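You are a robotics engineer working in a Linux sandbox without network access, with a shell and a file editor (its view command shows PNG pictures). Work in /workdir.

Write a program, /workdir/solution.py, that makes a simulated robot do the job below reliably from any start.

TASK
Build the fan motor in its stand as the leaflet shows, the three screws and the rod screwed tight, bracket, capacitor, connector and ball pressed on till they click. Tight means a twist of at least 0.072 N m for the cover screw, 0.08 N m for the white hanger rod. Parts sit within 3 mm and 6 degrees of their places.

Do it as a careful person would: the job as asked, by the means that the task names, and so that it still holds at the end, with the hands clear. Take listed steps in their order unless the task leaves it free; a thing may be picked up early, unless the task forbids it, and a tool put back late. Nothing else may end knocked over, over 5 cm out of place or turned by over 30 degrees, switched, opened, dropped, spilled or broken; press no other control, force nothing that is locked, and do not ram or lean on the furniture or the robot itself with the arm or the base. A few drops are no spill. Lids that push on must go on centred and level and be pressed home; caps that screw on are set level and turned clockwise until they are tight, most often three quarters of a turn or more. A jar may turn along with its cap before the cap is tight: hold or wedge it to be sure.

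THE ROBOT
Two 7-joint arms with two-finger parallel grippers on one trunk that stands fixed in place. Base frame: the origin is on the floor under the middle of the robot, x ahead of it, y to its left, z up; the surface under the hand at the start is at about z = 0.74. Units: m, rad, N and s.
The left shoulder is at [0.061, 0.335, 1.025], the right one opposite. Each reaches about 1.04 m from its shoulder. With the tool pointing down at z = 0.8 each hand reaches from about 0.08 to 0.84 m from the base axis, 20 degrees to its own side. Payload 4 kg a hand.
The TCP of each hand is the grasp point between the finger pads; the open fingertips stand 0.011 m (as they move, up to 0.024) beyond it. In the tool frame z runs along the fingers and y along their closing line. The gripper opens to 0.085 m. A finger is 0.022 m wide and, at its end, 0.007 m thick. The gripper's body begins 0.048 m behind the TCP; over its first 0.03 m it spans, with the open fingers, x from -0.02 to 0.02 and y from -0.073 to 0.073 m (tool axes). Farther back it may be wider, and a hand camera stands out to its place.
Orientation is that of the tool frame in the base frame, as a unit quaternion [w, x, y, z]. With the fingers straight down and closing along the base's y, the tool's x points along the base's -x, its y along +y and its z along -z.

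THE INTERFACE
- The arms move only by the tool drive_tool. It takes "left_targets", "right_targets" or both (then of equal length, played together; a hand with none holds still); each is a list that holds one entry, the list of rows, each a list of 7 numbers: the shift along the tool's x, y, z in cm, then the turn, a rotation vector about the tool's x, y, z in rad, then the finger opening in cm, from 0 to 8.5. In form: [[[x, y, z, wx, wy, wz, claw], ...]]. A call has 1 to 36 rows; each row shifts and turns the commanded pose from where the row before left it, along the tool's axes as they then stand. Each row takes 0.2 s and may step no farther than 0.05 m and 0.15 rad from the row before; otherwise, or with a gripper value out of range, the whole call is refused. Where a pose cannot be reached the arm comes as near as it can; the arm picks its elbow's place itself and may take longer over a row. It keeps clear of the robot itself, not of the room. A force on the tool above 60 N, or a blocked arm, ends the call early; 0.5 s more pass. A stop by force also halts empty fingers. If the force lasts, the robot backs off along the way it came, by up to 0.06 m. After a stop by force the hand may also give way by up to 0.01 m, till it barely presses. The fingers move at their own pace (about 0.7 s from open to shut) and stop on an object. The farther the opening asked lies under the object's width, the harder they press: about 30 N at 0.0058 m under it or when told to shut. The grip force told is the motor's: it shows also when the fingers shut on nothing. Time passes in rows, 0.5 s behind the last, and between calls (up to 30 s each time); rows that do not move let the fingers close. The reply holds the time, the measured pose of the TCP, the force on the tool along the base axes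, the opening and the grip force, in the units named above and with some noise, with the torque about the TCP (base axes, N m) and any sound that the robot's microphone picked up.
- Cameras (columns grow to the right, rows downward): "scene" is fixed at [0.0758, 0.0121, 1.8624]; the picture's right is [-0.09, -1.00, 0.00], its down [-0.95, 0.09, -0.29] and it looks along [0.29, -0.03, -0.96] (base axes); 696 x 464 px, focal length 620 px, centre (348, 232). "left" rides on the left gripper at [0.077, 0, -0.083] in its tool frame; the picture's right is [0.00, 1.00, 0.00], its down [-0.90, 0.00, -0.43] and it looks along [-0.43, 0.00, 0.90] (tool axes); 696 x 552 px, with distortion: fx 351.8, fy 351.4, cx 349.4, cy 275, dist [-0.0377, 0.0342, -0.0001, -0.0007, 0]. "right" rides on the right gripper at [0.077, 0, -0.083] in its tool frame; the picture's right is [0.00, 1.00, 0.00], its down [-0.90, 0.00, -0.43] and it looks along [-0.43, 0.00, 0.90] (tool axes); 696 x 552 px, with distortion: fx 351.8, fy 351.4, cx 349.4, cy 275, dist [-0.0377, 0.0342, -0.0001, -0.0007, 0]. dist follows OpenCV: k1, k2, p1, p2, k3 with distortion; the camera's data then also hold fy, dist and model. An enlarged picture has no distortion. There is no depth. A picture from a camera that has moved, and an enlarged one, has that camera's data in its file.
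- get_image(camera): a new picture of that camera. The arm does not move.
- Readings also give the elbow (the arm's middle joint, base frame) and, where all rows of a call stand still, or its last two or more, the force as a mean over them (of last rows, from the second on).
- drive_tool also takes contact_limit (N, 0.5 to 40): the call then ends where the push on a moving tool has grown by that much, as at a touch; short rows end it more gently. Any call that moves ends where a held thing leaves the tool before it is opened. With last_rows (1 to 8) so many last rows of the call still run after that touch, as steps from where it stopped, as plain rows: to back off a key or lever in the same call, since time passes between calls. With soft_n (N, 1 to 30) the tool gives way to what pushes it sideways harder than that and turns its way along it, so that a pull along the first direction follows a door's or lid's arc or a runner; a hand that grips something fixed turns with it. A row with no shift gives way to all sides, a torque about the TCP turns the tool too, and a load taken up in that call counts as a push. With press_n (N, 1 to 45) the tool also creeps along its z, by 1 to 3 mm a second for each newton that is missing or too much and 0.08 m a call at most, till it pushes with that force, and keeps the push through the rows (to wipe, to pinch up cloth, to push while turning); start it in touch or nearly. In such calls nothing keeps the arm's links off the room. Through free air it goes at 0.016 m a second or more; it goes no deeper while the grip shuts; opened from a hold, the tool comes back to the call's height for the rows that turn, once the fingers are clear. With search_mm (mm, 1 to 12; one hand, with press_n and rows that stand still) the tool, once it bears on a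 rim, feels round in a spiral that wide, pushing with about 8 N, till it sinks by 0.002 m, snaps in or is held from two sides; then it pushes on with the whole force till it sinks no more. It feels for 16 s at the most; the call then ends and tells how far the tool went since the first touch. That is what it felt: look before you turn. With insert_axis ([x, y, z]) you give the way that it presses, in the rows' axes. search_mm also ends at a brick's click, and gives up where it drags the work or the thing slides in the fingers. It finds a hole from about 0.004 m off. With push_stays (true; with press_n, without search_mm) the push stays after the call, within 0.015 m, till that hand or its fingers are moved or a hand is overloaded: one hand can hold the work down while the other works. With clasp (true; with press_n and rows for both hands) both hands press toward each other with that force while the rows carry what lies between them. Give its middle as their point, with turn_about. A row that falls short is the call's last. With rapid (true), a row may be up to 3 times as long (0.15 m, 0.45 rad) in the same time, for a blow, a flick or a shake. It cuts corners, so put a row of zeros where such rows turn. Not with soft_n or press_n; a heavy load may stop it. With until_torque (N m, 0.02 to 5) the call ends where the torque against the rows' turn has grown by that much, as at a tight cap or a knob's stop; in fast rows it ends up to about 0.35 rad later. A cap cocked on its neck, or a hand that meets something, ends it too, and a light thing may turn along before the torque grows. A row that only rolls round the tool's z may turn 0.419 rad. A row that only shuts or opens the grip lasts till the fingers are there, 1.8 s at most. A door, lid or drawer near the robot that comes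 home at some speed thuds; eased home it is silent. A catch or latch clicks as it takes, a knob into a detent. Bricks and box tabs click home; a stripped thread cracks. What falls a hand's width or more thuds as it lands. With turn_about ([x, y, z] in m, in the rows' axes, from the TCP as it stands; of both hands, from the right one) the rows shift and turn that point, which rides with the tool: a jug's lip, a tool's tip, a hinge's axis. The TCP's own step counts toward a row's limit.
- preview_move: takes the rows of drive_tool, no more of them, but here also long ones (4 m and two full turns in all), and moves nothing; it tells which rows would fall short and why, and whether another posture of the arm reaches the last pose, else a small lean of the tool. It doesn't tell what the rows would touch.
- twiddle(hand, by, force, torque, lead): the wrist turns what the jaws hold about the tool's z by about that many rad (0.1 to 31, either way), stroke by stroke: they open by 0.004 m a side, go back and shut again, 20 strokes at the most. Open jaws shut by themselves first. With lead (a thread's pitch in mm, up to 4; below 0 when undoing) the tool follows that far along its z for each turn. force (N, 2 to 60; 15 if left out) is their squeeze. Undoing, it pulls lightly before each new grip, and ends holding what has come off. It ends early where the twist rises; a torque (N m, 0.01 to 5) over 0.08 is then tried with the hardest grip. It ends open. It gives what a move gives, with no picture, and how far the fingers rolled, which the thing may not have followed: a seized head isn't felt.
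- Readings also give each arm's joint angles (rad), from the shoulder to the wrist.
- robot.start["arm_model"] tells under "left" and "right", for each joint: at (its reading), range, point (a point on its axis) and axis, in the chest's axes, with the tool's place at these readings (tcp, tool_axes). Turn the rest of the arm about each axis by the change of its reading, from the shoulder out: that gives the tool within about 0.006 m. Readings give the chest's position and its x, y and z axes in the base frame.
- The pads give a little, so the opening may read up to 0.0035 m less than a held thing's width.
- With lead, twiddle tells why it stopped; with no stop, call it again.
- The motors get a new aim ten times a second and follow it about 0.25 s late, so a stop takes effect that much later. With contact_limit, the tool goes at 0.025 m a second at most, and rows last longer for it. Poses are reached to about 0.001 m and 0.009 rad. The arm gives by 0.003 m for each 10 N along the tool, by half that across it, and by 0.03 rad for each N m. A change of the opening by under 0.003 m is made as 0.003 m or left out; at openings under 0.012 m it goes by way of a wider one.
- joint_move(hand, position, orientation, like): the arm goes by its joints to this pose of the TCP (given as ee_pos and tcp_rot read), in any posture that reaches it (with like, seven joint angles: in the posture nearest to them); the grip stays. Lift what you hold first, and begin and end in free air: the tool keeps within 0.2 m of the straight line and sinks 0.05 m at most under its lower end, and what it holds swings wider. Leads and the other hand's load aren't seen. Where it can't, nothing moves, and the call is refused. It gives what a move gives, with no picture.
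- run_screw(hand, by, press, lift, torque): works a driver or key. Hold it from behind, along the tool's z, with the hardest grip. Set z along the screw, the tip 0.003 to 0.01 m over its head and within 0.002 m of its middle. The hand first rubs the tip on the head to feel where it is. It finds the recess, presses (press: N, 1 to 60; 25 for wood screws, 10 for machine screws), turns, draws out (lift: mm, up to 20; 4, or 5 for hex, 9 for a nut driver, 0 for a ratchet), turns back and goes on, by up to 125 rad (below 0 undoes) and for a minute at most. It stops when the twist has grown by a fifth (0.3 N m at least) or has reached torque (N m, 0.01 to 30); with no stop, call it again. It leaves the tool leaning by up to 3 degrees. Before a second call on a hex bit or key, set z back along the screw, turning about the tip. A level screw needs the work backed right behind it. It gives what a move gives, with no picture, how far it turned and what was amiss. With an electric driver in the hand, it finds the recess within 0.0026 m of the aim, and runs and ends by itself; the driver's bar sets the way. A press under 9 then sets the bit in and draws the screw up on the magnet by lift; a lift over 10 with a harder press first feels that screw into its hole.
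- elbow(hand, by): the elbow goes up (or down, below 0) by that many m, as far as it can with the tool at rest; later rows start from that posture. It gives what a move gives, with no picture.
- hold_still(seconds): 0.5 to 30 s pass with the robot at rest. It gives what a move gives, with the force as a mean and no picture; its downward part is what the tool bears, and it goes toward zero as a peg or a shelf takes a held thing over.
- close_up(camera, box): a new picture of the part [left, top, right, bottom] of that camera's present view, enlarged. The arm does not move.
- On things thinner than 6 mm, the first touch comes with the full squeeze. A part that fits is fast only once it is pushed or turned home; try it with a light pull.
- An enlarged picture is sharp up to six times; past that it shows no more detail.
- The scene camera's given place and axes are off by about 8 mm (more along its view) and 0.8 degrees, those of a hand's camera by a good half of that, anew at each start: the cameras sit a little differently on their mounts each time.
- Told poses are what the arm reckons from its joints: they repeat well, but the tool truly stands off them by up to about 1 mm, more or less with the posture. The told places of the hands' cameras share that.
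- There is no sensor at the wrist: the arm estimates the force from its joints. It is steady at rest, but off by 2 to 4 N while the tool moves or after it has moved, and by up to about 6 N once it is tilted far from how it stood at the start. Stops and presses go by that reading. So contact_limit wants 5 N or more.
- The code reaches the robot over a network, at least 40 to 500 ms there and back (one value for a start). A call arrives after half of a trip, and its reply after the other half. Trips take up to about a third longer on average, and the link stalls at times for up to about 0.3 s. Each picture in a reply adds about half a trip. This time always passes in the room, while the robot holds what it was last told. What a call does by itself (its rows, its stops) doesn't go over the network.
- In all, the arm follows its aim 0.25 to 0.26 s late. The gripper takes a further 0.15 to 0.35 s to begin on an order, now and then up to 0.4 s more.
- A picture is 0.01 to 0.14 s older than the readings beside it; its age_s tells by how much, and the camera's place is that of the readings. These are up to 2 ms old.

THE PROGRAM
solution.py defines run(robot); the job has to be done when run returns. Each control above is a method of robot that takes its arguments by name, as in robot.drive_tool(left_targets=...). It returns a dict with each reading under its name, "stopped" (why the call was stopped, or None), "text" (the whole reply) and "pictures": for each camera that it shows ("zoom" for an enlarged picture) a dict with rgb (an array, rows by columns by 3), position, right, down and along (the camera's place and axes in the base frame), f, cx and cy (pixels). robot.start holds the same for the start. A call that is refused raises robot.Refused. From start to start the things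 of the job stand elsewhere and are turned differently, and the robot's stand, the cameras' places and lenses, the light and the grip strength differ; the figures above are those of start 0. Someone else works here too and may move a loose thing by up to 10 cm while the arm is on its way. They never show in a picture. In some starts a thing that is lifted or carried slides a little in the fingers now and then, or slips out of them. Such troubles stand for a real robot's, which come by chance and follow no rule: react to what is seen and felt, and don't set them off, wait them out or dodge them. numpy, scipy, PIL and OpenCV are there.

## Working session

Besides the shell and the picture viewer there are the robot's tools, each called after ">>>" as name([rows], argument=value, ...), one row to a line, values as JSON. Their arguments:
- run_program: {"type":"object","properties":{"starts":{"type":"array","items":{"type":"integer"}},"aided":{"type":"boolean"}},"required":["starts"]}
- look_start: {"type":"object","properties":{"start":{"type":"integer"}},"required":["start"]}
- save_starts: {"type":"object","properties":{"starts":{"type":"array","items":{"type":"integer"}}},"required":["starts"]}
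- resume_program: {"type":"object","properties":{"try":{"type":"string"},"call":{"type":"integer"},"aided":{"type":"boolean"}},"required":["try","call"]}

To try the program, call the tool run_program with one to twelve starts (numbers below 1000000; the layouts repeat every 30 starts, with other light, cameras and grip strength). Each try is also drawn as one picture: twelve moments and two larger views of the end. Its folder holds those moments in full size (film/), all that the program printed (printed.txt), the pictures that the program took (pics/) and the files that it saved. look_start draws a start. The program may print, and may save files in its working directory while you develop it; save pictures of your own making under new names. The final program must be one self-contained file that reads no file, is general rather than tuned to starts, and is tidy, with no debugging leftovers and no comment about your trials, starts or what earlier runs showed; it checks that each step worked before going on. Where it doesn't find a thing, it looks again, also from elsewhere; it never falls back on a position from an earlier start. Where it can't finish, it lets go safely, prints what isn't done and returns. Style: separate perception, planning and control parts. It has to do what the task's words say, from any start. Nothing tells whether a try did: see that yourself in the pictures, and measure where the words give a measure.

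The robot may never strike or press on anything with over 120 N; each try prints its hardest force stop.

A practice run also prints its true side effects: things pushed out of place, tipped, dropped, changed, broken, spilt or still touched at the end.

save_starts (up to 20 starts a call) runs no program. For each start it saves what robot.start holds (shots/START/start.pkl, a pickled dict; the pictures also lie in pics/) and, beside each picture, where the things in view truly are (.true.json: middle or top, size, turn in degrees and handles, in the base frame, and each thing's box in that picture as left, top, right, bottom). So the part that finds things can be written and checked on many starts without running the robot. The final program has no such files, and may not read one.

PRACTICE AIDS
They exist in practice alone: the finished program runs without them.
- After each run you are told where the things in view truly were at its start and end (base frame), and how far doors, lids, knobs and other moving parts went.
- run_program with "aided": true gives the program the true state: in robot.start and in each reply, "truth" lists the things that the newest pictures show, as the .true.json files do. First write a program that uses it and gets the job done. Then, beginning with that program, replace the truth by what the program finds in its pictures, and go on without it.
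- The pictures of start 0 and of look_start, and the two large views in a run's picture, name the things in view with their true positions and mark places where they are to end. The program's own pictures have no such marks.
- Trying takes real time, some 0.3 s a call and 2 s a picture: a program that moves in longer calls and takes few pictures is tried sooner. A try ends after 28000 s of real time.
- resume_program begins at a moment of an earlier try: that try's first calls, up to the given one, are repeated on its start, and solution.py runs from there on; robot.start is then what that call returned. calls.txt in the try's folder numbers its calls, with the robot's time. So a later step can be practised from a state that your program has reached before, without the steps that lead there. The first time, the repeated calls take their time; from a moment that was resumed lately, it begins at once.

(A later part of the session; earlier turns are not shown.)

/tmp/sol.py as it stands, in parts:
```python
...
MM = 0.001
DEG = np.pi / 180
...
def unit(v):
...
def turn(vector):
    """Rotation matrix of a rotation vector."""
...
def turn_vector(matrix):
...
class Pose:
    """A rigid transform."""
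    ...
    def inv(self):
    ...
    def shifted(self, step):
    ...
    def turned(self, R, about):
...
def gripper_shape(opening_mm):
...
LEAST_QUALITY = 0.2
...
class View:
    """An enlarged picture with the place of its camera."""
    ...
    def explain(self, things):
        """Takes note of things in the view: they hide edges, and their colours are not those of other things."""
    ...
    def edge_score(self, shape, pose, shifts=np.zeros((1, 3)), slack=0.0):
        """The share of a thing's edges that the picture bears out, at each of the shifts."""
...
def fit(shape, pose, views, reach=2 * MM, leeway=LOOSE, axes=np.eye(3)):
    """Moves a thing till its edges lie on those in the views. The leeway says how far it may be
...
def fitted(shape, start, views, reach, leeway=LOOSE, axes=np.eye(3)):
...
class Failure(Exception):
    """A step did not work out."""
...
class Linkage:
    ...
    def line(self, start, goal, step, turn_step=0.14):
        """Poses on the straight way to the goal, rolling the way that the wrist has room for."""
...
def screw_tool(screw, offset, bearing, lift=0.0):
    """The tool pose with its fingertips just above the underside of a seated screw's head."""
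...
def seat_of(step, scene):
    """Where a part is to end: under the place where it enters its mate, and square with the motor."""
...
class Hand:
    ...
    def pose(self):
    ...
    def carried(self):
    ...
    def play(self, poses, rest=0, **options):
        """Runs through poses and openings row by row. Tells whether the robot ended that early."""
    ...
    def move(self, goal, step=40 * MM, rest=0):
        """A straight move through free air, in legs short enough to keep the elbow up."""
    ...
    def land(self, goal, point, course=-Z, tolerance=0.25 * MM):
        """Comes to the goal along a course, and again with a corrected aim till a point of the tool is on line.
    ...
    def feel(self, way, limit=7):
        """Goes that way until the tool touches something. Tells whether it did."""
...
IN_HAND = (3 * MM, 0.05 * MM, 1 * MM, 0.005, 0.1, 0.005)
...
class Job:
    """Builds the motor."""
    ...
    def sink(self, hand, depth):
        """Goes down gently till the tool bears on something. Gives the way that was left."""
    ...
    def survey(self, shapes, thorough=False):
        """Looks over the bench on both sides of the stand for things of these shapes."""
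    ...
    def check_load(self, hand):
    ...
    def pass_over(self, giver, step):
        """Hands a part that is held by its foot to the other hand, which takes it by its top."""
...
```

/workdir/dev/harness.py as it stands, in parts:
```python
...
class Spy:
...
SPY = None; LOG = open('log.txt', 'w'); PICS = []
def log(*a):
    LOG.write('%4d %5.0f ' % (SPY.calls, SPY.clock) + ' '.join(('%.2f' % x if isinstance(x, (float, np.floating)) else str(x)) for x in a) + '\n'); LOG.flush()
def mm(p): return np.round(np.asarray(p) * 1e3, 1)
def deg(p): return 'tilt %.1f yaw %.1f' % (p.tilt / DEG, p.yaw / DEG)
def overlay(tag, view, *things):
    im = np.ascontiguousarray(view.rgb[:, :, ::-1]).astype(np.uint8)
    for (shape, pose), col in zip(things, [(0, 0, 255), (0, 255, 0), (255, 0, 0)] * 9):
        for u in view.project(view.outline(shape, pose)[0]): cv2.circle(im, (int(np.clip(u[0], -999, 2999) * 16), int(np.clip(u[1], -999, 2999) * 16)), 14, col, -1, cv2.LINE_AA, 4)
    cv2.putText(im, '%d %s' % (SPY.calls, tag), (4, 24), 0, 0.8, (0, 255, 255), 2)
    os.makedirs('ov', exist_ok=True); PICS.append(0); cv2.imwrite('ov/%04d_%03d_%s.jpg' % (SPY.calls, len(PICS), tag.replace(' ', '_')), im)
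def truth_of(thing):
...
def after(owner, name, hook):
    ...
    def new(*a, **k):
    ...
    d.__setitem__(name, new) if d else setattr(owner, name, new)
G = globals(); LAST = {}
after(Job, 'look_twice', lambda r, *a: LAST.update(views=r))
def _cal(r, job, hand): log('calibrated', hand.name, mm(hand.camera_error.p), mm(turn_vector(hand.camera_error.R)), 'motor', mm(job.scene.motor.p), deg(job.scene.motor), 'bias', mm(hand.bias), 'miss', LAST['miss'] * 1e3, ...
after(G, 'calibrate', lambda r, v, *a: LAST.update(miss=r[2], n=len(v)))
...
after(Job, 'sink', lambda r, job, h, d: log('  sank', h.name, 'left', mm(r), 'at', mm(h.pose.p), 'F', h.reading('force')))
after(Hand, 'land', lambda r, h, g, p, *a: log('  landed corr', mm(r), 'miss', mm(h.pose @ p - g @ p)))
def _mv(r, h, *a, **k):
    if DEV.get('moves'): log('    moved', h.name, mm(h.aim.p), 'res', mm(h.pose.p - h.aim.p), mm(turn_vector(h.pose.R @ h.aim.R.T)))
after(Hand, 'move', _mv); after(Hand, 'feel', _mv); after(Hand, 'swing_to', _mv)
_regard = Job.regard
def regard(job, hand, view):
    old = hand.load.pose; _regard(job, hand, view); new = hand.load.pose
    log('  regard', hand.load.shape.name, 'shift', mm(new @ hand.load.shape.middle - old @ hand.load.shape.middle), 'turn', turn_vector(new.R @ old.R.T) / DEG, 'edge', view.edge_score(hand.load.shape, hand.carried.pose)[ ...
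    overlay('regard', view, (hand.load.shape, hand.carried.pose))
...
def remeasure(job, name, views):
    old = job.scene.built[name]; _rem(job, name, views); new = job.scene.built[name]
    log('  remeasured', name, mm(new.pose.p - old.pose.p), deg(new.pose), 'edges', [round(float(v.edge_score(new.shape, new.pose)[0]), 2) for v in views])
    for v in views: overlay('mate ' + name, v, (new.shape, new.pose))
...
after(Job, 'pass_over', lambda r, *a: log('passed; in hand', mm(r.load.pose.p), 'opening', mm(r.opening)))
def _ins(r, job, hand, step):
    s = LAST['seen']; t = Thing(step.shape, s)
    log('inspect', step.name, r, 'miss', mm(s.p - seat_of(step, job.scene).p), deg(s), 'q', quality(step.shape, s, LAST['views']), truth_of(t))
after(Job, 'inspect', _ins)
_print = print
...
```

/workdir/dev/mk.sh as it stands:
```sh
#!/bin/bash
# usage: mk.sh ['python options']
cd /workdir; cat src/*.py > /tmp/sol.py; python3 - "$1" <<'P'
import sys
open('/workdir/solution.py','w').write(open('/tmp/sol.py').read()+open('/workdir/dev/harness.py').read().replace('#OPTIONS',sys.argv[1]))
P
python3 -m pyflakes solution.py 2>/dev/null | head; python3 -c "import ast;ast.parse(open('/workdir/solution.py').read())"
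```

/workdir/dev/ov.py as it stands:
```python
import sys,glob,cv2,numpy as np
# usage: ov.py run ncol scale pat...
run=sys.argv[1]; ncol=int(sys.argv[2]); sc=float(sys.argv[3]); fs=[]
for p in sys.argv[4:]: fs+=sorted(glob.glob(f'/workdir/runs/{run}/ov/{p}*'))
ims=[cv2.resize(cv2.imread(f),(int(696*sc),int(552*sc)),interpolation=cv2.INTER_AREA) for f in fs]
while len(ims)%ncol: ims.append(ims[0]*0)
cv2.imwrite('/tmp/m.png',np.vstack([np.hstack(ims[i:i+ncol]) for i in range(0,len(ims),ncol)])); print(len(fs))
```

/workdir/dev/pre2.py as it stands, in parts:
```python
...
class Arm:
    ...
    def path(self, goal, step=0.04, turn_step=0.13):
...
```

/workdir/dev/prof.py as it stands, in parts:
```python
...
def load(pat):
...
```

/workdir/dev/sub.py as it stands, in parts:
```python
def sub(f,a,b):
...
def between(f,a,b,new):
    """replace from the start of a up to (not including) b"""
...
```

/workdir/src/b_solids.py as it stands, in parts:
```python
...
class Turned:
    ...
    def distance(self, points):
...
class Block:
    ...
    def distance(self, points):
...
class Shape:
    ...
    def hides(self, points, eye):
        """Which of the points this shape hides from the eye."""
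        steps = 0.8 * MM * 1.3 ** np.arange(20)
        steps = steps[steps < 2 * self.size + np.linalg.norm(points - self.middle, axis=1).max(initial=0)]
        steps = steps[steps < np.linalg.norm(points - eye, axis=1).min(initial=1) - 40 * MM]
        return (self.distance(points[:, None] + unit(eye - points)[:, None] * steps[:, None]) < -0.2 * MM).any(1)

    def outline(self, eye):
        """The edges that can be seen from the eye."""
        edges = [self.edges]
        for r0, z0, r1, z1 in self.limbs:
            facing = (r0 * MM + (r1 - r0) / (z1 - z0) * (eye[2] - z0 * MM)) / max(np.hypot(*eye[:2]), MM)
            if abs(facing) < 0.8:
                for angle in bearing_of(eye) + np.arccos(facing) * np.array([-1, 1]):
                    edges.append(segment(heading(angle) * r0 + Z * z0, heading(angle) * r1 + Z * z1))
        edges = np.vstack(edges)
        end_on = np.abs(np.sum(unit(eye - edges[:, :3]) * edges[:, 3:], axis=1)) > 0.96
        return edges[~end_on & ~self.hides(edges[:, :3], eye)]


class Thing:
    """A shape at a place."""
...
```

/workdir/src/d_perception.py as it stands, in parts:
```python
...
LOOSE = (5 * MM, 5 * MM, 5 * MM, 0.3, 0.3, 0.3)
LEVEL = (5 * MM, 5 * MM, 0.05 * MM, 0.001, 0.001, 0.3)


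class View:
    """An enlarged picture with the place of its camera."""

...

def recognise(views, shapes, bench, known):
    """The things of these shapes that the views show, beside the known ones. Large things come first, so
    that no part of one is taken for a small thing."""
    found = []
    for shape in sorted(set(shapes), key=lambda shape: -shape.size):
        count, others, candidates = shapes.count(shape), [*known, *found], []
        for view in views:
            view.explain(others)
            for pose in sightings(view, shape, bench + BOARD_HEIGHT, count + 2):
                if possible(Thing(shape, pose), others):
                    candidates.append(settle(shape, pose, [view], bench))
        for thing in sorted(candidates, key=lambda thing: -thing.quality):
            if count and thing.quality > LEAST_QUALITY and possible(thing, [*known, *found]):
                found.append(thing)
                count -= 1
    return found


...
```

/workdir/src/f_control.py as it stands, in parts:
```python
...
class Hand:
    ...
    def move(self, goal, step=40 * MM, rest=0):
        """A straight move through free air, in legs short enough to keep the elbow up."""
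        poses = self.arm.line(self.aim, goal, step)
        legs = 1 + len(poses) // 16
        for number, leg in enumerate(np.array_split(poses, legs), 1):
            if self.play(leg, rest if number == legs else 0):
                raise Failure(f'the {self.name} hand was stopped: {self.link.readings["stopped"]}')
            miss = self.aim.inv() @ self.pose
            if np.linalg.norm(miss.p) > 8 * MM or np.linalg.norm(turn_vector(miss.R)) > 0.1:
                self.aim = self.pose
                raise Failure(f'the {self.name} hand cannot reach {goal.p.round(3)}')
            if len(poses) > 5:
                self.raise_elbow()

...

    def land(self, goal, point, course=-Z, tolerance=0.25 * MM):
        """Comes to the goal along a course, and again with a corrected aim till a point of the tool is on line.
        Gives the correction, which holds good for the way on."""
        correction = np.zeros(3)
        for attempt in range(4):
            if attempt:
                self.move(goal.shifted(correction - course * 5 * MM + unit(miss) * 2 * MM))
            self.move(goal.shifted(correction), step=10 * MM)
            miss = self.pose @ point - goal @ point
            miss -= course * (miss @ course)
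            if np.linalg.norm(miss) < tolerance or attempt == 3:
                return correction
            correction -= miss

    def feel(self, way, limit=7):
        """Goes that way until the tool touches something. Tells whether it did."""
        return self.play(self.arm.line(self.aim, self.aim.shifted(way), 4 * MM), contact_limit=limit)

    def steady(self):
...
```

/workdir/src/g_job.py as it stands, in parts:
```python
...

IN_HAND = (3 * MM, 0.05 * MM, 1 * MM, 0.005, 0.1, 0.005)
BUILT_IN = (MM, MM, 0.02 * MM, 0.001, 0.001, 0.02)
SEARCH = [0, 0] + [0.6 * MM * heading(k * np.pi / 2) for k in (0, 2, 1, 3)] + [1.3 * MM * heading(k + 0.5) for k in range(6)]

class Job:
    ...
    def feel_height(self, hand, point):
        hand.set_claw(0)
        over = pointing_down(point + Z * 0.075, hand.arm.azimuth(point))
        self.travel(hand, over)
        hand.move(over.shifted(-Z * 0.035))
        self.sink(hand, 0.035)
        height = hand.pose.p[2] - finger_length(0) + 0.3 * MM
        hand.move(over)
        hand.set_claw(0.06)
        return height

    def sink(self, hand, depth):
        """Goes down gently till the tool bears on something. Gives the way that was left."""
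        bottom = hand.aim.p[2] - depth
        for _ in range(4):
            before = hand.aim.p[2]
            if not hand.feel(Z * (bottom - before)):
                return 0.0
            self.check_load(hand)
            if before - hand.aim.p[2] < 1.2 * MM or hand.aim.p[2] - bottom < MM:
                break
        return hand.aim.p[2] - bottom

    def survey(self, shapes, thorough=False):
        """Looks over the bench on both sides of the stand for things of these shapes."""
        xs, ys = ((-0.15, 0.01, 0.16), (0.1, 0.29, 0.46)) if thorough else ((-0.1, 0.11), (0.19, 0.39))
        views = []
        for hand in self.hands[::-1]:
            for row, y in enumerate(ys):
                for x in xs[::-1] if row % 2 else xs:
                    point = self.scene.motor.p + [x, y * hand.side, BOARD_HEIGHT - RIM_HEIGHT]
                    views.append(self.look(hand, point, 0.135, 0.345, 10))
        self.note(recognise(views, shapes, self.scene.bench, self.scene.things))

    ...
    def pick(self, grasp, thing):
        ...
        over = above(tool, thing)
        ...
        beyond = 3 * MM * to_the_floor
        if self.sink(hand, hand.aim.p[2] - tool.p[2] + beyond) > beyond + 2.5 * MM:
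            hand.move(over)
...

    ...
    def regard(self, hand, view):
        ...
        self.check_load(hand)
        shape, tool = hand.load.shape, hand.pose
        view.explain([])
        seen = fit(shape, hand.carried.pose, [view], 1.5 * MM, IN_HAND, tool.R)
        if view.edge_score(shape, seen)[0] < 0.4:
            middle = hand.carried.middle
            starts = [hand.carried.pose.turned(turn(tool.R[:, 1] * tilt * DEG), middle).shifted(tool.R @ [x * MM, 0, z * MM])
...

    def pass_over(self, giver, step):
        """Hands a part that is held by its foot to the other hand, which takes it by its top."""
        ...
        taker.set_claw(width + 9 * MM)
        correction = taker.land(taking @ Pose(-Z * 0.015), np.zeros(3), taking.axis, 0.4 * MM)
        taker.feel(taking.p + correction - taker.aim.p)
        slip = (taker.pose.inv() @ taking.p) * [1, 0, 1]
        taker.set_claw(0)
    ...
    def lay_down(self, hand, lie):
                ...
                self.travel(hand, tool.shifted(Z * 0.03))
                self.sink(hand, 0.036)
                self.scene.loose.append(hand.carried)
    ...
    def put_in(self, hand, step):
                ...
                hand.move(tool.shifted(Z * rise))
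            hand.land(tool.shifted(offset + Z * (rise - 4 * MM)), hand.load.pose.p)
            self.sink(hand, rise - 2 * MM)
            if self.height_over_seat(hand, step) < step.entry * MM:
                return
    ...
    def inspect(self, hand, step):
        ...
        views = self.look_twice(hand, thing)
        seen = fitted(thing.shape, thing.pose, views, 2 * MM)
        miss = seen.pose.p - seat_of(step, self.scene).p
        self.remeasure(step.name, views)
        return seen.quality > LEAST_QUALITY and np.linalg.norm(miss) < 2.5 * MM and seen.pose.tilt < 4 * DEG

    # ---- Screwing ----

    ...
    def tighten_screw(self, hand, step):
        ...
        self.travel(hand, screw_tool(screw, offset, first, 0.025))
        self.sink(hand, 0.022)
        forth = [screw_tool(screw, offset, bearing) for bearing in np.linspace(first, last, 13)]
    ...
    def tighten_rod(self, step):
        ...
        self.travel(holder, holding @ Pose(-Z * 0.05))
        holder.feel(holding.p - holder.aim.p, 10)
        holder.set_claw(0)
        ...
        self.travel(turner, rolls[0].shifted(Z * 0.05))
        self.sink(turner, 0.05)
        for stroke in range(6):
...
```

View /tmp/m.png

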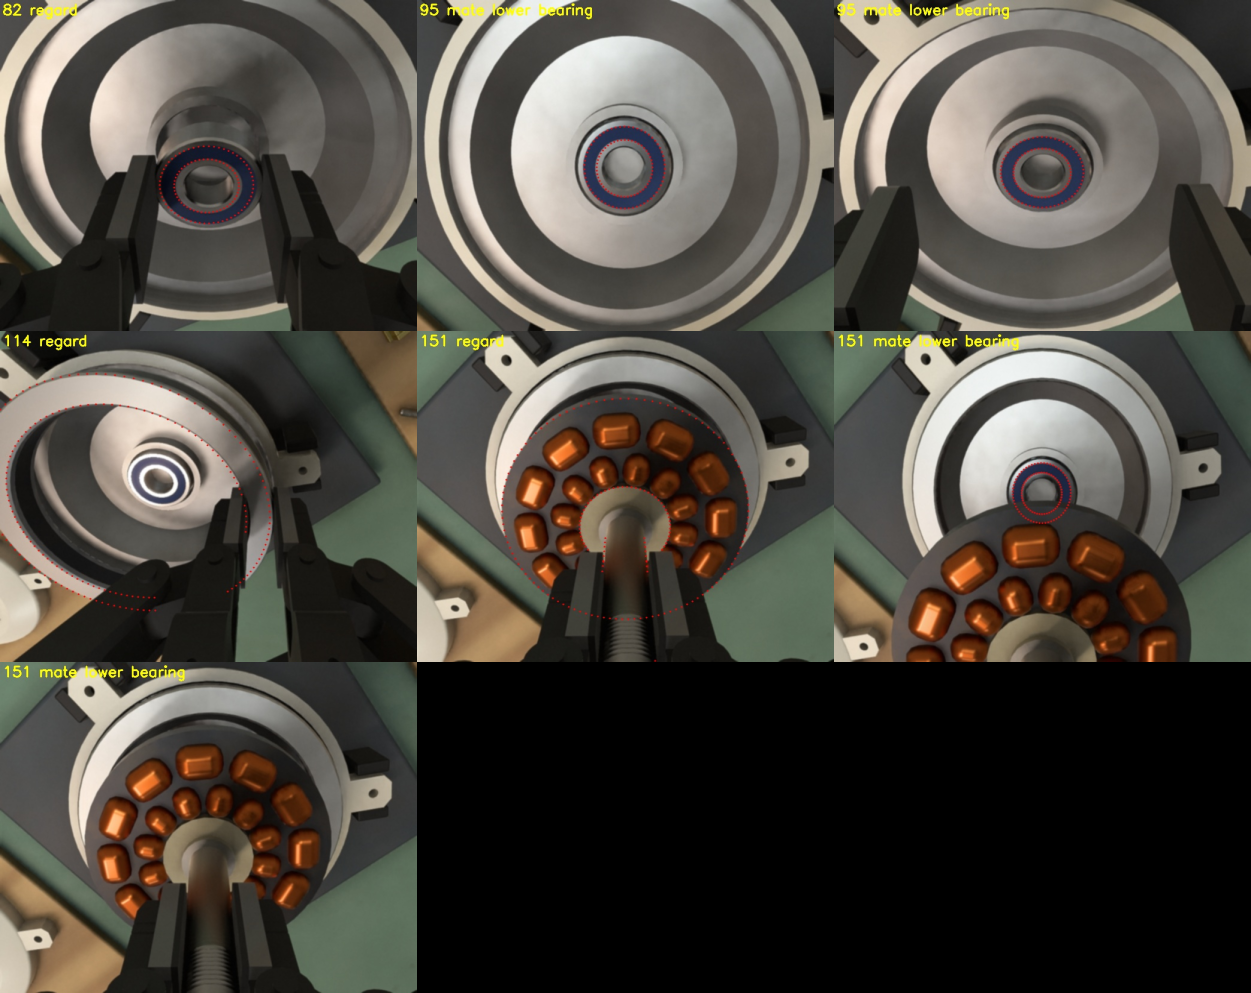

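```bash
cd /workdir; ls runs/024_start0/pics | head -8; ls runs/024_start0/pics | wc -l; cat runs/024_start0/pics/$(ls runs/024_start0/pics | grep json | grep -v true | sed -n 20p) | cut -c1-600; ls runs/024_start0; grep close_up runs/024_start0/calls.txt | head -30 | awk '{printf "%s ",$1}'; cat dev/lib.py
```

```text
000_left.json
000_left.png
000_right.json
000_right.png
000_scene.json
000_scene.png
007_zoom.json
007_zoom.png
78
{"position": [0.4248, 0.1085, 0.9167], "right": [-0.5212, -0.8534, -0.0068], "down": [-0.7718, 0.468, 0.4305], "along": [-0.3641, 0.2296, -0.9026], "f": 835.1, "cx": 335.3, "cy": 181.9, "age_s": 0.044}
calls.txt
film
film.png
log.txt
ov
pics
printed.txt
solution.py
state_0063.pkl
state_0095.pkl
state_0132.pkl
5 8 12 15 28 31 35 46 48 50 52 57 59 61 63 66 69 73 79 82 92 95 98 101 105 111 114 129 132 135 import glob,pickle,sys,time
for f in sorted(glob.glob('/workdir/src/[a-e]_*.py')): exec(compile(open(f).read(),f,'exec'))
sys.path.insert(0,'/workdir/dev')
from show import montage
np.set_printoptions(precision=2,suppress=True,linewidth=170)
def draw(v,shape,pose,im=None,col=(0,0,255),crop=None,txt=''):
    im=np.ascontiguousarray(v.rgb[:,:,::-1]).astype(np.uint8) if im is None else im
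    P,_=v.outline(shape,pose)
    for u in v.project(P): cv2.circle(im,(int(u[0]*16),int(u[1]*16)),16,col,-1,cv2.LINE_AA,4)
    if crop:
        c=v.project(pose@shape.middle); h=max(40,shape.size*crop/v.pixel_size(pose.p))
        s=200/h; im=cv2.warpAffine(im,np.array([[s,0,200-s*c[0]],[0,s,200-s*c[1]]]),(400,400))
    cv2.putText(im,txt,(4,20),0,0.6,(0,255,255),2)
    return im
def datasets():
    return {int(g.split('start')[1].split('/')[0]):pickle.load(open(g,'rb')) for g in sorted(glob.glob('/workdir/runs/02[01]_*/data.pkl'))}
CAL=pickle.load(open('/workdir/dev/cal.pkl','rb')) if glob.glob('/workdir/dev/cal.pkl') else {}
NAMES={'ball bearing':BEARING,'rotor ring':RING,'wound stator':STATOR,'brass spacer':SPACER,'upper motor cover':UPPER_COVER,'black collar':COLLAR,'white bell cover':BELL,'cover screw':SCREW,'clip bracket':BRACKET,'black box capacitor':CAPACITOR,'blue connector':CONNECTOR,'white hanger rod':ROD,'black hanger ball':BALL,'yellow screwdriver':DRIVER}
def cams(s,d):
    out={}
    for h in ('left','right'):
        e=Pose(*CAL[s,h]); v=View(d['cal'+h+'0'],e)
        w=np.median(sample(v.rgb,v.project(d['org']+[.0178,.007,.781]+band(0,65.5))[None])[0],0); out[h]=(e,w/w[1])
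    return out
def bbox_mid(t):
    P=t.pose@t.shape.skin; return t.middle
```

```bash
cd /workdir; python3 - <<'E'
import sys; sys.path.insert(0,'dev')
from sub import *
between('b',"        steps = 0.8 * MM * 1.3 ** np.arange(20)","    def outline(self, eye):",'''        steps = np.cumsum(np.minimum(0.3 * 1.35 ** np.arange(45), 6)) * MM + 0.5 * MM
        ends = np.minimum(np.linalg.norm(points - self.middle, axis=1) + self.size,
                          np.linalg.norm(points - eye, axis=1) - 40 * MM)
        ray, step = np.nonzero(steps < ends[:, None])
        inside = self.distance(points[ray] + unit(eye - points)[ray] * steps[step, None]) < -0.2 * MM
        return np.bincount(ray[inside], minlength=len(points)) > 0

''')
between('f',"    def land(self","    def feel(self",'')
sub('f',"""                raise Failure(f'the {self.name} hand cannot reach {goal.p.round(3)}')
""","""                raise Failure(f'the {self.name} hand cannot reach {goal.p.round(3)}')
            self.aim = self.aim @ Pose(0.4 * miss.p, turn(0.2 * turn_vector(miss.R)))
""")
sub('f','''"""A straight move through free air, in legs short enough to keep the elbow up."""''','''"""A straight move through free air, in legs short enough to keep the elbow up. Rows are relative,
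        so each reading serves to correct the idea of where they have put the aim."""''')
sub('f','''    def feel(self, way, limit=7):
        """Goes that way until the tool touches something. Tells whether it did."""
        return self.play(self.arm.line(self.aim, self.aim.shifted(way), 4 * MM), contact_limit=limit)
''','''    def feel(self, goal, limit=7):
        """Goes towards the goal until the tool touches something. Tells whether it did."""
        return self.play(self.arm.line(self.aim, goal, 4 * MM), contact_limit=limit)
''')
between('g',"    def sink(self, hand, depth):","    def survey(",'''    def sink(self, hand, goal):
        """Goes down gently to the goal, or till the tool bears on something. Gives the way that was left."""
        for _ in range(4):
            before = hand.aim.p[2]
            if not hand.feel(goal):
                return 0.0
            self.check_load(hand)
            if before - hand.aim.p[2] < 1.2 * MM or hand.aim.p[2] - goal.p[2] < MM:
                break
        return hand.aim.p[2] - goal.p[2]

''')
sub('g',"self.sink(hand, 0.035)","self.sink(hand, over.shifted(-Z * 0.07))")
sub('g',"self.sink(hand, hand.aim.p[2] - tool.p[2] + beyond)","self.sink(hand, tool.shifted(-Z * beyond))")
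sub('g',"self.sink(hand, 0.036)","self.sink(hand, tool.shifted(-Z * 6 * MM))")
sub('g',"""            hand.land(tool.shifted(offset + Z * (rise - 4 * MM)), hand.load.pose.p)
            self.sink(hand, rise - 2 * MM)
""","""            hand.move(tool.shifted(offset + Z * (rise - 4 * MM)))
            self.sink(hand, tool.shifted(offset - Z * 2 * MM))
""")
sub('g',"""        correction = taker.land(taking @ Pose(-Z * 0.015), np.zeros(3), taking.axis, 0.4 * MM)
        taker.feel(taking.p + correction - taker.aim.p)
""","""        taker.move(taking @ Pose(-Z * 0.015))
        taker.feel(taking)
""")
sub('g',"self.sink(hand, 0.022)","self.sink(hand, screw_tool(screw, offset, first, 3 * MM))")
sub('g',"holder.feel(holding.p - holder.aim.p, 10)","holder.feel(holding, 10)")
sub('g',"self.sink(turner, 0.05)","self.sink(turner, rolls[0])")
between('g',"        seen = fit(shape, hand.carried.pose, [view], 1.5 * MM, IN_HAND, tool.R)","    def pass_over(",'''        seen = held_pose(hand.carried, tool, view)
        hand.load = hand.load._replace(pose=tool.inv() @ seen)

''')
sub('g',"""        shape, tool = hand.load.shape, hand.pose
        view.explain([])
        seen = held_pose(hand.carried, tool, view)
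        hand.load = hand.load._replace(pose=tool.inv() @ seen)
""","""        view.explain([])
        hand.load = hand.load._replace(pose=hand.pose.inv() @ held_pose(hand.carried, hand.pose, view))
""")
sub('g',"IN_HAND = (3 * MM, 0.05 * MM, 1 * MM, 0.005, 0.1, 0.005)\n","")
sub('g',"BUILT_IN = (MM, MM, 0.02 * MM, 0.001, 0.001, 0.02)\n","")
sub('d',"LEVEL = (5 * MM, 5 * MM, 0.05 * MM, 0.001, 0.001, 0.3)\n","""LEVEL = (5 * MM, 5 * MM, 0.05 * MM, 0.001, 0.001, 0.3)
BUILT_IN = (MM, MM, 0.01 * MM, 0.0005, 0.0005, 0.02)
HELD = (MM, 0.02 * MM, 0.01 * MM, 0.0005, 0.0005, 0.0005)
SLIPPED = (3 * MM, 0.02 * MM, 3 * MM, 0.0005, 0.2, 0.0005)
""")
sub('d',"def recognise(views",'''def held_pose(thing, tool, view):
    """Where a thing is between the fingers. One view tells little of depth, so the thing is taken to have
    slid or turned only where that clearly explains the picture better."""
    shape = thing.shape

    def score(pose):
        return view.edge_score(shape, pose)[0]

    kept = fit(shape, thing.pose, [view], 1.5 * MM, HELD, tool.R)
    starts = [kept]
    if score(kept) < 0.7:
        starts += [thing.pose.turned(turn(tool.R[:, 1] * tilt * DEG), tool @ (Z * 0.015)).shifted(tool.R @ [x * MM, 0, z * MM])
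                   for tilt, x, z in itertools.product((-12, 0, 12), (-4, 0, 4), (0, 4))]
    moved = max((fit(shape, start, [view], 2 * MM, SLIPPED, tool.R) for start in starts), key=score)
    change = np.linalg.norm(moved @ shape.skin - kept @ shape.skin, axis=1).max()
    return moved if change > 2 * MM and score(moved) > score(kept) + 0.04 or score(moved) > score(kept) + 0.1 else kept


def recognise(views''')
between('g',"        seen = fitted(thing.shape, thing.pose, views, 2 * MM)\n        miss","    # ---- Screwing",'''        self.remeasure(step.name, views)
        return self.scene.built[step.name].quality > LEAST_QUALITY

''')
# harness
sub('h',"after(Hand, 'land', lambda r, h, g, p, *a: log('  landed corr', mm(r), 'miss', mm(h.pose @ p - g @ p)))\n","after(Hand, 'picture', lambda r, *a: setattr(r, 'call', SPY.calls))\n")
sub('h',"def overlay(tag, view, *things):\n","""REC = open('rec.pkl', 'wb')
def overlay(tag, view, *things):
    pickle.dump(dict(tag=tag, at=SPY.calls, call=view.call, camera=(view.camera.p, view.camera.R), white=view.white, things=[(s.name, p.p, p.R) for s, p in things], blinds=[(t.shape.name, t.pose.p, t.pose.R, getattr(t.shape, 'opening', 0)) for t in view.blinds], truth=SPY.truth), REC); REC.flush()
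""")
sub('h',"G = globals(); LAST = {}\n","G = globals(); LAST = {}\nafter(G, 'gripper_shape', lambda r, o: setattr(r, 'opening', o))\n")
between('h',"def _ins(r, job, hand, step):","after(Job, 'inspect'",'''def _ins(r, job, hand, step):
    t = job.scene.built[step.name]; V = LAST['views']; s = fit(step.shape, t.pose, V, 2 * MM); e = lambda p: [round(float(v.edge_score(step.shape, p)[0]), 2) for v in V]
    log('inspect', step.name, 'miss', mm(t.pose.p - seat_of(step, job.scene).p), e(t.pose), 'free', mm(s.p - t.pose.p), 'tilt %.1f' % (s.tilt / DEG), e(s), truth_of(t))
''')
sub('h',"    log('  remeasured', name,","    if sys._getframe(1).f_code.co_name != 'inspect': log('  remeasured', name,")
sub('h',"'edge', view.edge_score(hand.load.shape, hand.carried.pose)[0], truth_of","'edge', view.edge_score(hand.load.shape, hand.carried.pose)[0], 'free', *LAST['free'], truth_of")
sub('h',"_regard = Job.regard\n","""def _hp(r, thing, tool, view):
    m = fit(thing.shape, r, [view], 2 * MM, SLIPPED, tool.R); LAST['free'] = mm((m @ thing.shape.middle - r @ thing.shape.middle) @ tool.R)[[0, 2]], '%.1f' % (turn_vector(m.R @ r.R.T) @ tool.R[:, 1] / DEG), view.edge_score(thing.shape, m)[0]
after(G, 'held_pose', _hp)
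_regard = Job.regard
""")
sub('h',"def mm(p): return np.round(np.asarray(p) * 1e3, 1)","""class V(np.ndarray):
    def __str__(s): return '(' + ' '.join('%.1f' % x for x in np.ravel(s)) + ')'
    __format__ = lambda s, f: str(s)
def mm(p): return np.round(np.asarray(p) * 1e3, 1).view(V)""")
sub('h',"'turn', turn_vector(new.R @ old.R.T) / DEG,","'turn %.1f' % (turn_vector(new.R @ old.R.T)[1] / DEG),")
E
cat >> dev/lib.py <<'E'
import json
from PIL import Image
SHAPES={s.name:s for s in list(globals().values()) if isinstance(s,Shape)}
def records(run,tag=''):
    f=open(f'/workdir/runs/{run}/rec.pkl','rb'); out=[]
    while True:
        try: r=pickle.load(f)
        except EOFError: break
        r['run']=run
        if r['tag'].startswith(tag): out.append(r)
    return out
def view_of(r,off=None):
    base=f"/workdir/runs/{r['run']}/pics/%03d_zoom"%(r['call']-1)
    p=json.load(open(base+'.json')); p['rgb']=np.array(Image.open(base+'.png').convert('RGB'))
    bl=[Thing(gripper_shape(o) if n=='gripper' else SHAPES[n],Pose(q,R)) for n,q,R,o in r['blinds']]
    v=View(p,Pose(),r['white'],[b for b in bl if b.shape.name=='gripper']); v.camera=Pose(*r['camera']); v.explain([b for b in bl if b.shape.name!='gripper'])
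    return v,[Thing(SHAPES[n],Pose(q,R)) for n,q,R in r['things']]
E
dev/mk.sh "DEV['until']='collar'"
```

```text
(no output)
```

>>> run_program(starts=[0,2], aided=true)

```text
start 0: the program ran to its end; ended at 1105 s after 521 calls; force stops 0; side effects: none; picture: runs/025_start0/film.png
truly, at the start (base frame, m): ball bearing middle [0.338, 0.163, 0.753], turned -90.0 degrees; rotor ring middle [0.403, 0.383, 0.755], turned -90.0 degrees; wound stator middle [0.634, 0.405, 0.792], turned 64.0 degrees; brass spacer middle [0.338, 0.298, 0.753], turned -90.0 degrees; ball bearing middle [0.338, 0.233, 0.753], turned -90.0 degrees; upper motor cover middle [0.517, 0.218, 0.766], turned -90.0 degrees; black collar middle [0.339, -0.338, 0.757], turned 119.0 degrees; white bell cover middle [0.563, -0.178, 0.783], turned -90.0 degrees; cover screw middle [0.401, -0.124, 0.752], turned 44.0 degrees; cover screw middle [0.338, -0.183, 0.758], turned -90.0 degrees; cover screw middle [0.324, -0.245, 0.752], turned 39.0 degrees; clip bracket middle [0.463, -0.168, 0.755], turned -90.0 degrees; black box capacitor middle [0.463, -0.248, 0.761], turned -90.0 degrees; blue connector middle [0.514, -0.264, 0.757], turned -25.0 degrees; white hanger rod middle [0.578, -0.283, 0.807], turned -90.0 degrees; black hanger ball middle [0.596, -0.419, 0.759], turned -119.0 degrees
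truly, at the end (base frame, m): ball bearing middle [0.467, 0.007, 0.763], turned -90.0 degrees; rotor ring middle [0.467, 0.007, 0.781], turned -131.0 degrees; wound stator middle [0.467, 0.007, 0.812], turned 4.0 degrees; brass spacer middle [0.468, 0.007, 0.798], turned -130.0 degrees; ball bearing middle [0.468, 0.007, 0.808], turned -112.0 degrees; upper motor cover middle [0.477, 0.007, 0.799], turned -90.0 degrees; black collar middle [0.339, -0.338, 0.757], turned 119.0 degrees; white bell cover middle [0.563, -0.178, 0.783], turned -90.0 degrees; cover screw middle [0.428, 0.075, 0.786], turned 0.0 degrees; cover screw middle [0.545, 0.008, 0.787], turned -165.0 degrees; cover screw middle [0.496, -0.124, 0.751], turned -135.0 degrees; clip bracket middle [0.463, -0.168, 0.755], turned -90.0 degrees; black box capacitor middle [0.463, -0.248, 0.761], turned -90.0 degrees; blue connector middle [0.514, -0.264, 0.757], turned -25.0 degrees; white hanger rod middle [0.578, -0.283, 0.807], turned -90.0 degrees; black hanger ball middle [0.596, -0.419, 0.759], turned -119.0 degrees
upper cover: the upper cover has moved
upper cover: the upper cover was not where it had been seen

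start 2: the program ran to its end; ended at 1255 s after 715 calls; force stops 0; side effects: cf stator is still touched; picture: runs/025_start2/film.png
truly, at the start (base frame, m): ball bearing middle [0.438, 0.263, 0.753], turned -90.0 degrees; rotor ring middle [0.503, 0.483, 0.755], turned -90.0 degrees; wound stator middle [0.733, 0.475, 0.796], turned 114.0 degrees; brass spacer middle [0.397, 0.471, 0.75], turned -136.0 degrees; ball bearing middle [0.438, 0.333, 0.753], turned -90.0 degrees; upper motor cover middle [0.617, 0.318, 0.766], turned -90.0 degrees; black collar middle [0.413, -0.073, 0.757], turned 139.0 degrees; white bell cover middle [0.663, -0.078, 0.783], turned -90.0 degrees; cover screw middle [0.551, -0.142, 0.752], turned 83.0 degrees; cover screw middle [0.422, -0.226, 0.752], turned -91.0 degrees; cover screw middle [0.443, -0.199, 0.752], turned -3.0 degrees; clip bracket middle [0.563, -0.068, 0.755], turned -90.0 degrees; black box capacitor middle [0.443, -0.252, 0.756], turned 84.0 degrees; blue connector middle [0.567, -0.3, 0.757], turned -88.0 degrees; white hanger rod middle [0.678, -0.183, 0.807], turned -90.0 degrees; black hanger ball middle [0.639, -0.287, 0.759], turned 11.0 degrees
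truly, at the end (base frame, m): ball bearing middle [0.568, 0.107, 0.763], turned -100.0 degrees; rotor ring middle [0.567, 0.107, 0.781], turned -130.0 degrees; wound stator middle [0.566, 0.106, 0.837], turned 99.0 degrees; brass spacer middle [0.397, 0.471, 0.75], turned -136.0 degrees; ball bearing middle [0.564, 0.107, 0.774], turned -114.0 degrees; upper motor cover middle [0.617, 0.318, 0.766], turned -90.0 degrees; black collar middle [0.413, -0.073, 0.757], turned 139.0 degrees; white bell cover middle [0.663, -0.078, 0.783], turned -90.0 degrees; cover screw middle [0.551, -0.142, 0.752], turned 83.0 degrees; cover screw middle [0.422, -0.226, 0.752], turned -91.0 degrees; cover screw middle [0.443, -0.199, 0.752], turned -3.0 degrees; clip bracket middle [0.563, -0.068, 0.755], turned -90.0 degrees; black box capacitor middle [0.443, -0.252, 0.756], turned 84.0 degrees; blue connector middle [0.567, -0.3, 0.757], turned -88.0 degrees; white hanger rod middle [0.678, -0.183, 0.807], turned -90.0 degrees; black hanger ball middle [0.639, -0.287, 0.759], turned 11.0 degrees
lower bearing: the left hand was stopped: stopped in row 5 (left hand): the held thing left the tool; the commanded pose is now the measured one
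lower bearing: the left hand was stopped: stopped in row 1 (left hand): the held thing left the tool; the commanded pose is now the measured one
stator: the stator does not go in
stator: the stator does not go in
stator: the stator does not go in
stator: the stator does not go in
stator: the stator does not go in
Traceback (most recent call last):
  File "solution.py", line 1955, in run
    try: _run(SPY)
         ~~~~^^^^^
  File "solution.py", line 1807, in run
    job.work(step)
    ~~~~~~~~^^^^^^
  File "solution.py", line 1941, in work
    return _work(job, step)
  File "solution.py", line 1800, in work
    raise Failure(f'the {step.name} is not in')
<run_path>.Failure: the stator is not in
```

```bash
cd /workdir; cat > dev/lg <<'E'
#!/bin/bash
# lg run from to [exclude regex]
awk -v a=${2:-0} -v b=${3:-99999} '$1>=a && $1<=b' /workdir/runs/$1/log.txt | grep -v "${4:-zzzz}" | sed 's/  */ /g; s/tilt 0.0 //; s/-0\.0/0/g; s/ F \[.*//' | cut -c1-${W:-190}
E
chmod +x dev/lg; dev/lg 025_start0 63 9999 "recognised\|hover\|grasp"
```

```text
 63 153 ===== lower bearing cpu 130
 69 193 examined left bearing q 0.91 (337.3 162.4 753.4) yaw 0.0 moved (-0.3 0.5 0) truth d(-0.7 -0.6 0.4) t0 y-90.0
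 74 202 sank left left 0.00 at (337.1 162.6 776.8)
 76 206 picked opening 34.70 in hand (0.0 0.0 29.4)
 82 214 regard bearing shift (0.1 0.0 0) turn 0 edge 0.91 free (0.0 -0.1) -1.0 0.92 truth d(-0.1 -0.3 -0.5) t0 y-90.0
 82 214 remeasured lower cover (0.2 0.4 0) yaw 0.5 edges [0.34, 0.38]
 85 220 sank left left 0.00 at (467.4 7.0 787.8)
 85 220 over seat 1.00
 94 232 inspect lower bearing miss (-0.4 -0.2 0) [0.94, 0.91] free (-0.4 0.2 -0.3) tilt 1.5 [0.89, 0.94] truth d(-1.0 -0.5 -0.1) t0 y-88.0
 94 232 ===== rotor ring cpu 131
 100 242 examined left rotor ring q 0.93 (402.8 381.8 754.9) yaw -0.1 moved (0.7 -0.3 0.0) truth d(-0.2 -1.2 -0.1) t0 y-90.0
 105 253 sank left left 0.00 at (403.6 325.7 773.7)
 107 257 picked opening 12.00 in hand (-0.8 -56.5 25.9)
 113 267 regard rotor ring shift (0.7 0.0 0.0) turn 0 edge 0.65 free (0.0 0.3) -0.1 0.67 truth d(-0.2 0.4 -0.1) t0 y-130.0
 113 267 remeasured lower cover (0 -0.3 0.0) yaw 0.5 edges [0.86, 0.68]
 116 274 sank left left 7.10 at (431.4 -37.5 804.9)
 116 274 over seat 5.20
 125 287 inspect rotor ring miss (-0.4 -0.6 0.0) [0.94, 0.88] free (0.1 -0.1 0.2) tilt 0.1 [0.94, 0.88] truth d(-1.0 -1.2 -0.1) t0 y-130.0
 125 287 ===== stator cpu 133
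 131 298 examined left stator q 0.69 (633.4 403.3 791.9) yaw -0.3 moved (-0.3 -1.1 0.0) truth d(-0.6 -1.7 -0.1) t0 y64.0
 136 311 sank left left 0.00 at (633.3 402.9 825.7)
 138 315 picked opening 14.40 in hand (0.1 0.0 86.1)
 144 324 regard stator shift (0.8 0.0 0) turn 0 edge 0.66 free (0.3 -0.3) -0.4 0.67 truth d(-0.4 -0.4 -0.1) t1 y5.0
 144 324 remeasured lower bearing (0.4 -0.4 0.0) yaw 0.5 edges [0.93, 0.0]
 146 330 sank left left 0.00 at (467.0 6.6 845.3)
 146 330 over seat -0.70
 155 343 inspect stator miss (0 -0.2 0.0) [0.94, 0.86] free (-0.1 0 -0.3) tilt 0.3 [0.94, 0.86] truth d(-0.7 -1.3 -0.1) t0 y5.0
 155 343 ===== spacer cpu 138
 161 354 examined left spacer q 0.85 (337.4 297.2 752.9) yaw 0.0 moved (0.9 0.4 0) truth d(-0.6 -0.8 -0.1) t0 y-90.0
 166 363 sank left left 0.00 at (337.2 297.1 775.5)
 168 367 picked opening 21.60 in hand (0.1 0 27.8)
 174 376 regard spacer shift (0.4 0.0 0) turn 0 edge 0.74 free (1.1 -1.6) -0.6 0.73 truth d(-0.6 -0.8 -0.8) t0 y-129.0
 174 376 remeasured stator (0.3 0.3 0.0) yaw 0.4 edges [0.96, 0.74]
 176 384 sank left left 0.00 at (467.6 6.5 820.4)
 176 384 over seat -0.30
 185 396 inspect spacer miss (0.1 -0.6 0) [0.81, 0.81] free (-0.8 0.9 0.2) tilt 6.5 [0.89, 0.75] truth d(-0.2 -1.4 -0.1) t0 y-129.0
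 185 396 ===== upper bearing cpu 139
 192 406 examined left bearing q 0.81 (337.3 232.6 753.4) yaw 0 moved (0.3 0.7 0) truth d(-0.7 -0.4 0.4) t0 y-90.0
 197 415 sank left left 0.00 at (337.2 232.7 776.6)
 199 420 picked opening 34.40 in hand (0 0.0 29.0)
 205 429 regard bearing shift (0.3 0.0 0.0) turn 0 edge 0.63 free (-3.3 4.0) -3.1 0.66 truth d(0.1 -0.9 0) t0 y-110.0
 205 429 remeasured stator (-0.1 -0.1 0) tilt 0.1 yaw 0.4 edges [0.96, 0.74]
 207 436 sank left left 0.00 at (468.0 6.4 831.6)
 207 436 over seat -0.30
 216 448 inspect upper bearing miss (0.0 -0.5 0.0) [0.7, 0.91] free (0.5 0.8 -1.0) tilt 4.1 [0.85, 0.76] truth d(-0.3 -1.2 0.4) t0 y-110.0
 216 448 ===== upper cover cpu 141
 222 458 examined left upper cover q 0.86 (507.3 216.7 766.3) tilt 0.1 yaw 0.4 moved (0.1 0.3 0.0) truth d(-9.7 -1.3 0.3) t0 y-90.0
 226 468 PRINT upper cover: the upper cover has moved
 235 481 PRINT upper cover: the upper cover was not where it had been seen
 241 493 examined left upper cover q 0.85 (489.5 303.7 766.2) tilt 0.1 yaw -0.1 moved (0.5 -0.3 0) truth d(-9.5 -1.3 0.2) t0 y-90.0
 246 505 sank left left 0.00 at (489.1 304.4 796.4)
 248 509 picked opening 45.60 in hand (0.4 0.0 48.7)
 254 519 regard upper cover shift (-0.7 0.0 0) turn 0 edge 0.71 free (0.2 -0.4) -0.3 0.78 truth d(-10.7 -0.7 -0.9) t0 y-90.0
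 254 519 remeasured lower cover (-0.2 -0.4 0) yaw 0.7 edges [0.88, 0.57]
 256 528 sank left left 0.00 at (467.9 5.8 829.4)
 256 528 over seat -0.20
 264 541 inspect upper cover miss (0.3 -0.7 0.0) [0.91, 0.88] free (0.2 -0.1 0.8) tilt 0.4 [0.92, 0.87] truth d(-10.5 -0.8 0.2) t0 y-90.0
 264 541 ===== screw 1 cpu 154
 272 558 examined right screw q 0.50 (336.3 -183.8 757.9) yaw 0 moved (0.7 0.4 0.0) truth d(-1.7 -0.8 -0.1) t0 y-90.0
 277 567 sank right left 0.00 at (335.7 -183.4 784.9)
 279 571 picked opening 8.80 in hand (-0.2 0.0 37.2)
 287 582 regard screw shift (1.5 0.0 -0.5) turn 6.3 edge 0.42 free (0.8 -0.6) 2.8 0.43 truth d(-0.4 0.1 0.4) t0 y-90.0
 287 582 remeasured upper cover (0.3 -0.2 0.0) yaw 0 edges [0.32, 0.19]
 290 588 sank right left 17.50 at (547.0 6.2 828.4)
 290 588 over seat 15.50
 292 590 regard screw shift (-0.3 0.0 0) turn 0.0 edge 0.48 free (1.0 -0.5) 5.8 0.46 truth d(0.2 0.2 0.3) t8 y-89.0
 292 590 remeasured upper cover (0.0 -0.1 0.0) yaw 0.0 edges [0.32, 0.43]
 295 596 sank right left 17.00 at (548.0 6.5 827.9)
 295 596 over seat 15.00
 297 597 regard screw shift (-0.1 0.0 -1.6) turn -12.2 edge 0.40 free (0.0 -1.0) -4.9 0.37 truth d(1.1 0.2 0.5) t17 y-87.0
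 297 597 remeasured upper cover (0.0 0.1 0.0) yaw 0 edges [0.32, 0.38]
 301 606 sank right left 8.60 at (543.2 4.3 817.7)
 301 606 over seat 6.60
 308 619 sank right left 0.00 at (545.4 12.0 818.7)
 325 694 !! drive_tool ['stopped in row 12 (right hand): the held thing left the tool; the commanded pose is now the measured one']
 335 710 inspect screw 1 miss (0 0.3 0) [0.84, 0.63] free (1.6 0.5 -0.4) tilt 6.2 [0.78, 0.57] truth d(-1.2 -1.8 -0.8) t0 y-165.0
 335 710 ===== screw 2 cpu 157
 342 721 examined right screw q 0.27 (398.2 -124.8 751.2) tilt 81.0 yaw -134.2 moved (0.2 0.4 0) truth d(-1.8 -0.8 0.2) t81 y101.0
 347 730 sank right left 0.00 at (406.9 -115.2 772.1)
 349 734 picked opening 4.00 in hand (-3.2 0.0 23.0)
 353 743 regard screw shift (0.5 0 0.0) turn 0 edge 0.39 free (1.5 -2.8) -6.7 0.40 truth d(-1.1 -0.3 -0.7) t43 y-78.0
 360 755 spotted (0.0 0.1 0) [ 0.1 0.9 -0.9] [0.85, 0.79]
 369 774 passed; in hand (-0.1 0.0 37.0) opening 8.80
 375 783 regard screw shift (-1.9 0.0 4.3) turn 6.9 edge 0.49 free (-0.5 0.4) -0.8 0.49 truth d(-2.3 0.7 -4.8) t2 y-112.0
 375 783 remeasured upper cover (0.0 1.6 0.0) yaw -0.3 edges [0.25, 0.29]
 379 790 sank left left 13.70 at (434.0 71.2 828.8)
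 379 790 over seat 11.70
 381 792 regard screw shift (-0.1 0.0 0) turn 0 edge 0.48 free (0.8 -0.2) 4.0 0.49 truth d(-2.8 1.1 -3.7) t7 y-112.0
 381 792 remeasured upper cover (0.0 0.0 0.0) yaw -0.3 edges [0.26, 0.29]
 384 798 sank left left 4.60 at (434.0 71.7 819.7)
 384 798 over seat 2.60
 391 811 sank left left 0.00 at (423.1 70.7 818.8)
 411 888 twist 0.007
 416 900 twist 0.051
 421 914 twist 001
 426 928 twist 0.111
 428 936 !! drive_tool ['stopped in row 6 (left hand): the held thing left the tool; the commanded pose is now the measured one']
 437 947 inspect screw 2 miss (-0.7 0.4 0.0) [0.49, 0.32] free (0 -0.4 0.5) tilt 4.3 [0.74, 0.38] truth d(0.5 -0.3 0.2) t0 y0.0
 437 947 ===== screw 3 cpu 161
 446 965 examined right screw q 0.31 (322.1 -247.4 751.2) tilt 81.0 yaw -137.3 moved (2.0 -1.4 0.0) truth d(-1.9 -1.4 0.2) t81 y-18.0
 451 976 sank right left 0.00 at (318.9 -250.1 774.5)
 453 979 picked opening 8.80 in hand (18.1 0.0 21.2)
 458 989 sank right left 5.50 at (472.9 -328.5 773.2)
 467 1002 examined right screw q 0.33 (478.2 -329.5 751.2) tilt 81.0 yaw -177.8 moved (1.0 -1.0 0.5) truth d(-2.8 -1.5 0.2) t81 y-60.0
 472 1011 sank right left 0.00 at (491.3 -328.5 772.7)
 474 1015 picked opening 4.00 in hand (-3.2 0.0 23.0)
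 478 1022 regard screw shift (-0.8 0 0) turn 0 edge 0.39 free (0.8 -1.3) -2.0 0.41 truth d(-1.8 0.4 0.2) t49 y-116.0
 485 1036 spotted (0.4 -0.2 -0.9) [-0.1 0.6 -0.6] [0.76, 0.69]
 494 1055 passed; in hand (-0.1 0.0 37.1) opening 9.10
 500 1064 regard screw shift (-2.2 0 5.1) turn 7.2 edge 0.61 free (-1.0 1.6) 0.4 0.62 truth d(-2.5 1.7 -4.9) t3 y-158.0
 500 1064 remeasured upper cover (-0.7 0.1 0.0) yaw 0.3 edges [0.32, 0.3]
 504 1072 sank left left 12.70 at (432.9 -65.9 828.6)
 504 1072 over seat 10.70
 510 1083 sank left left 0.00 at (434.3 -64.7 818.3)
 521 1104 inspect screw 3 miss (0.4 0.6 0.0) [0.17, 0.03] free (5.1 2.7 -3.4) tilt 19.4 [0.39, 0.46] truth d(-67.0 63.5 35.2) t81 y-135.0
 521 1104 end cpu 165
```

```bash
cd /workdir; dev/lg 025_start2 64 140 "xxx"; python3 dev/ov.py 025_start2 4 0.5 00[6-9] 010 011
```

```text
 64 153 recognised [('screwdriver', 0.55, 498, -155, 768), ('upper cover', 0.87, 607, 317, 766), ('stator', 0.69, 732, 474, 796), ('bell', 0.85, 661, -78, 775), ('rotor ring', 0.98, 502, 481
 64 153 ===== lower bearing cpu 130
 70 192 examined left bearing q 0.90 (437.4 262.1 753.7) yaw 0.0 moved (-0.1 0.0 0.0) truth d(-0.6 -0.9 0.7) t0 y-90.0
 70 192 grasp work left in footing (0.0 0.0 28.9) lean 0 tilt 0 roll -5 open 49.00
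 74 197 hover (0.1 0.0 0.0) edge 0.94
 75 201 sank left left 0.00 at (437.3 261.7 777.3)
 77 205 !! drive_tool ['stopped in row 5 (left hand): the held thing left the tool; the commanded pose is now the measured one']
 77 205 PRINT lower bearing: the left hand was stopped: stopped in row 5 (left hand): the held thing left the tool; the commanded pose is now the measured one
 80 208 recognised [('bearing', 0.95, 436, 260, 753)] of 1
 87 218 examined left bearing q 0.91 (436.8 261.2 753.7) yaw 0 moved (0.0 0.2 0.0) truth d(-0.2 -0.8 0.7) t0 y-94.0
 87 218 grasp work left in footing (0.0 0 28.9) lean 0 tilt 0 roll -5 open 49.00
 91 224 hover (0.1 -0.2 0.0) edge 0.94
 92 228 sank left left 0.00 at (436.2 261.2 777.0)
 94 232 picked opening 34.40 in hand (0.3 0.0 29.2)
 99 239 !! drive_tool ['stopped in row 1 (left hand): the held thing left the tool; the commanded pose is now the measured one']
 99 239 PRINT lower bearing: the left hand was stopped: stopped in row 1 (left hand): the held thing left the tool; the commanded pose is now the measured one
 102 243 recognised [] of 1
 126 285 recognised [] of 1
8
```

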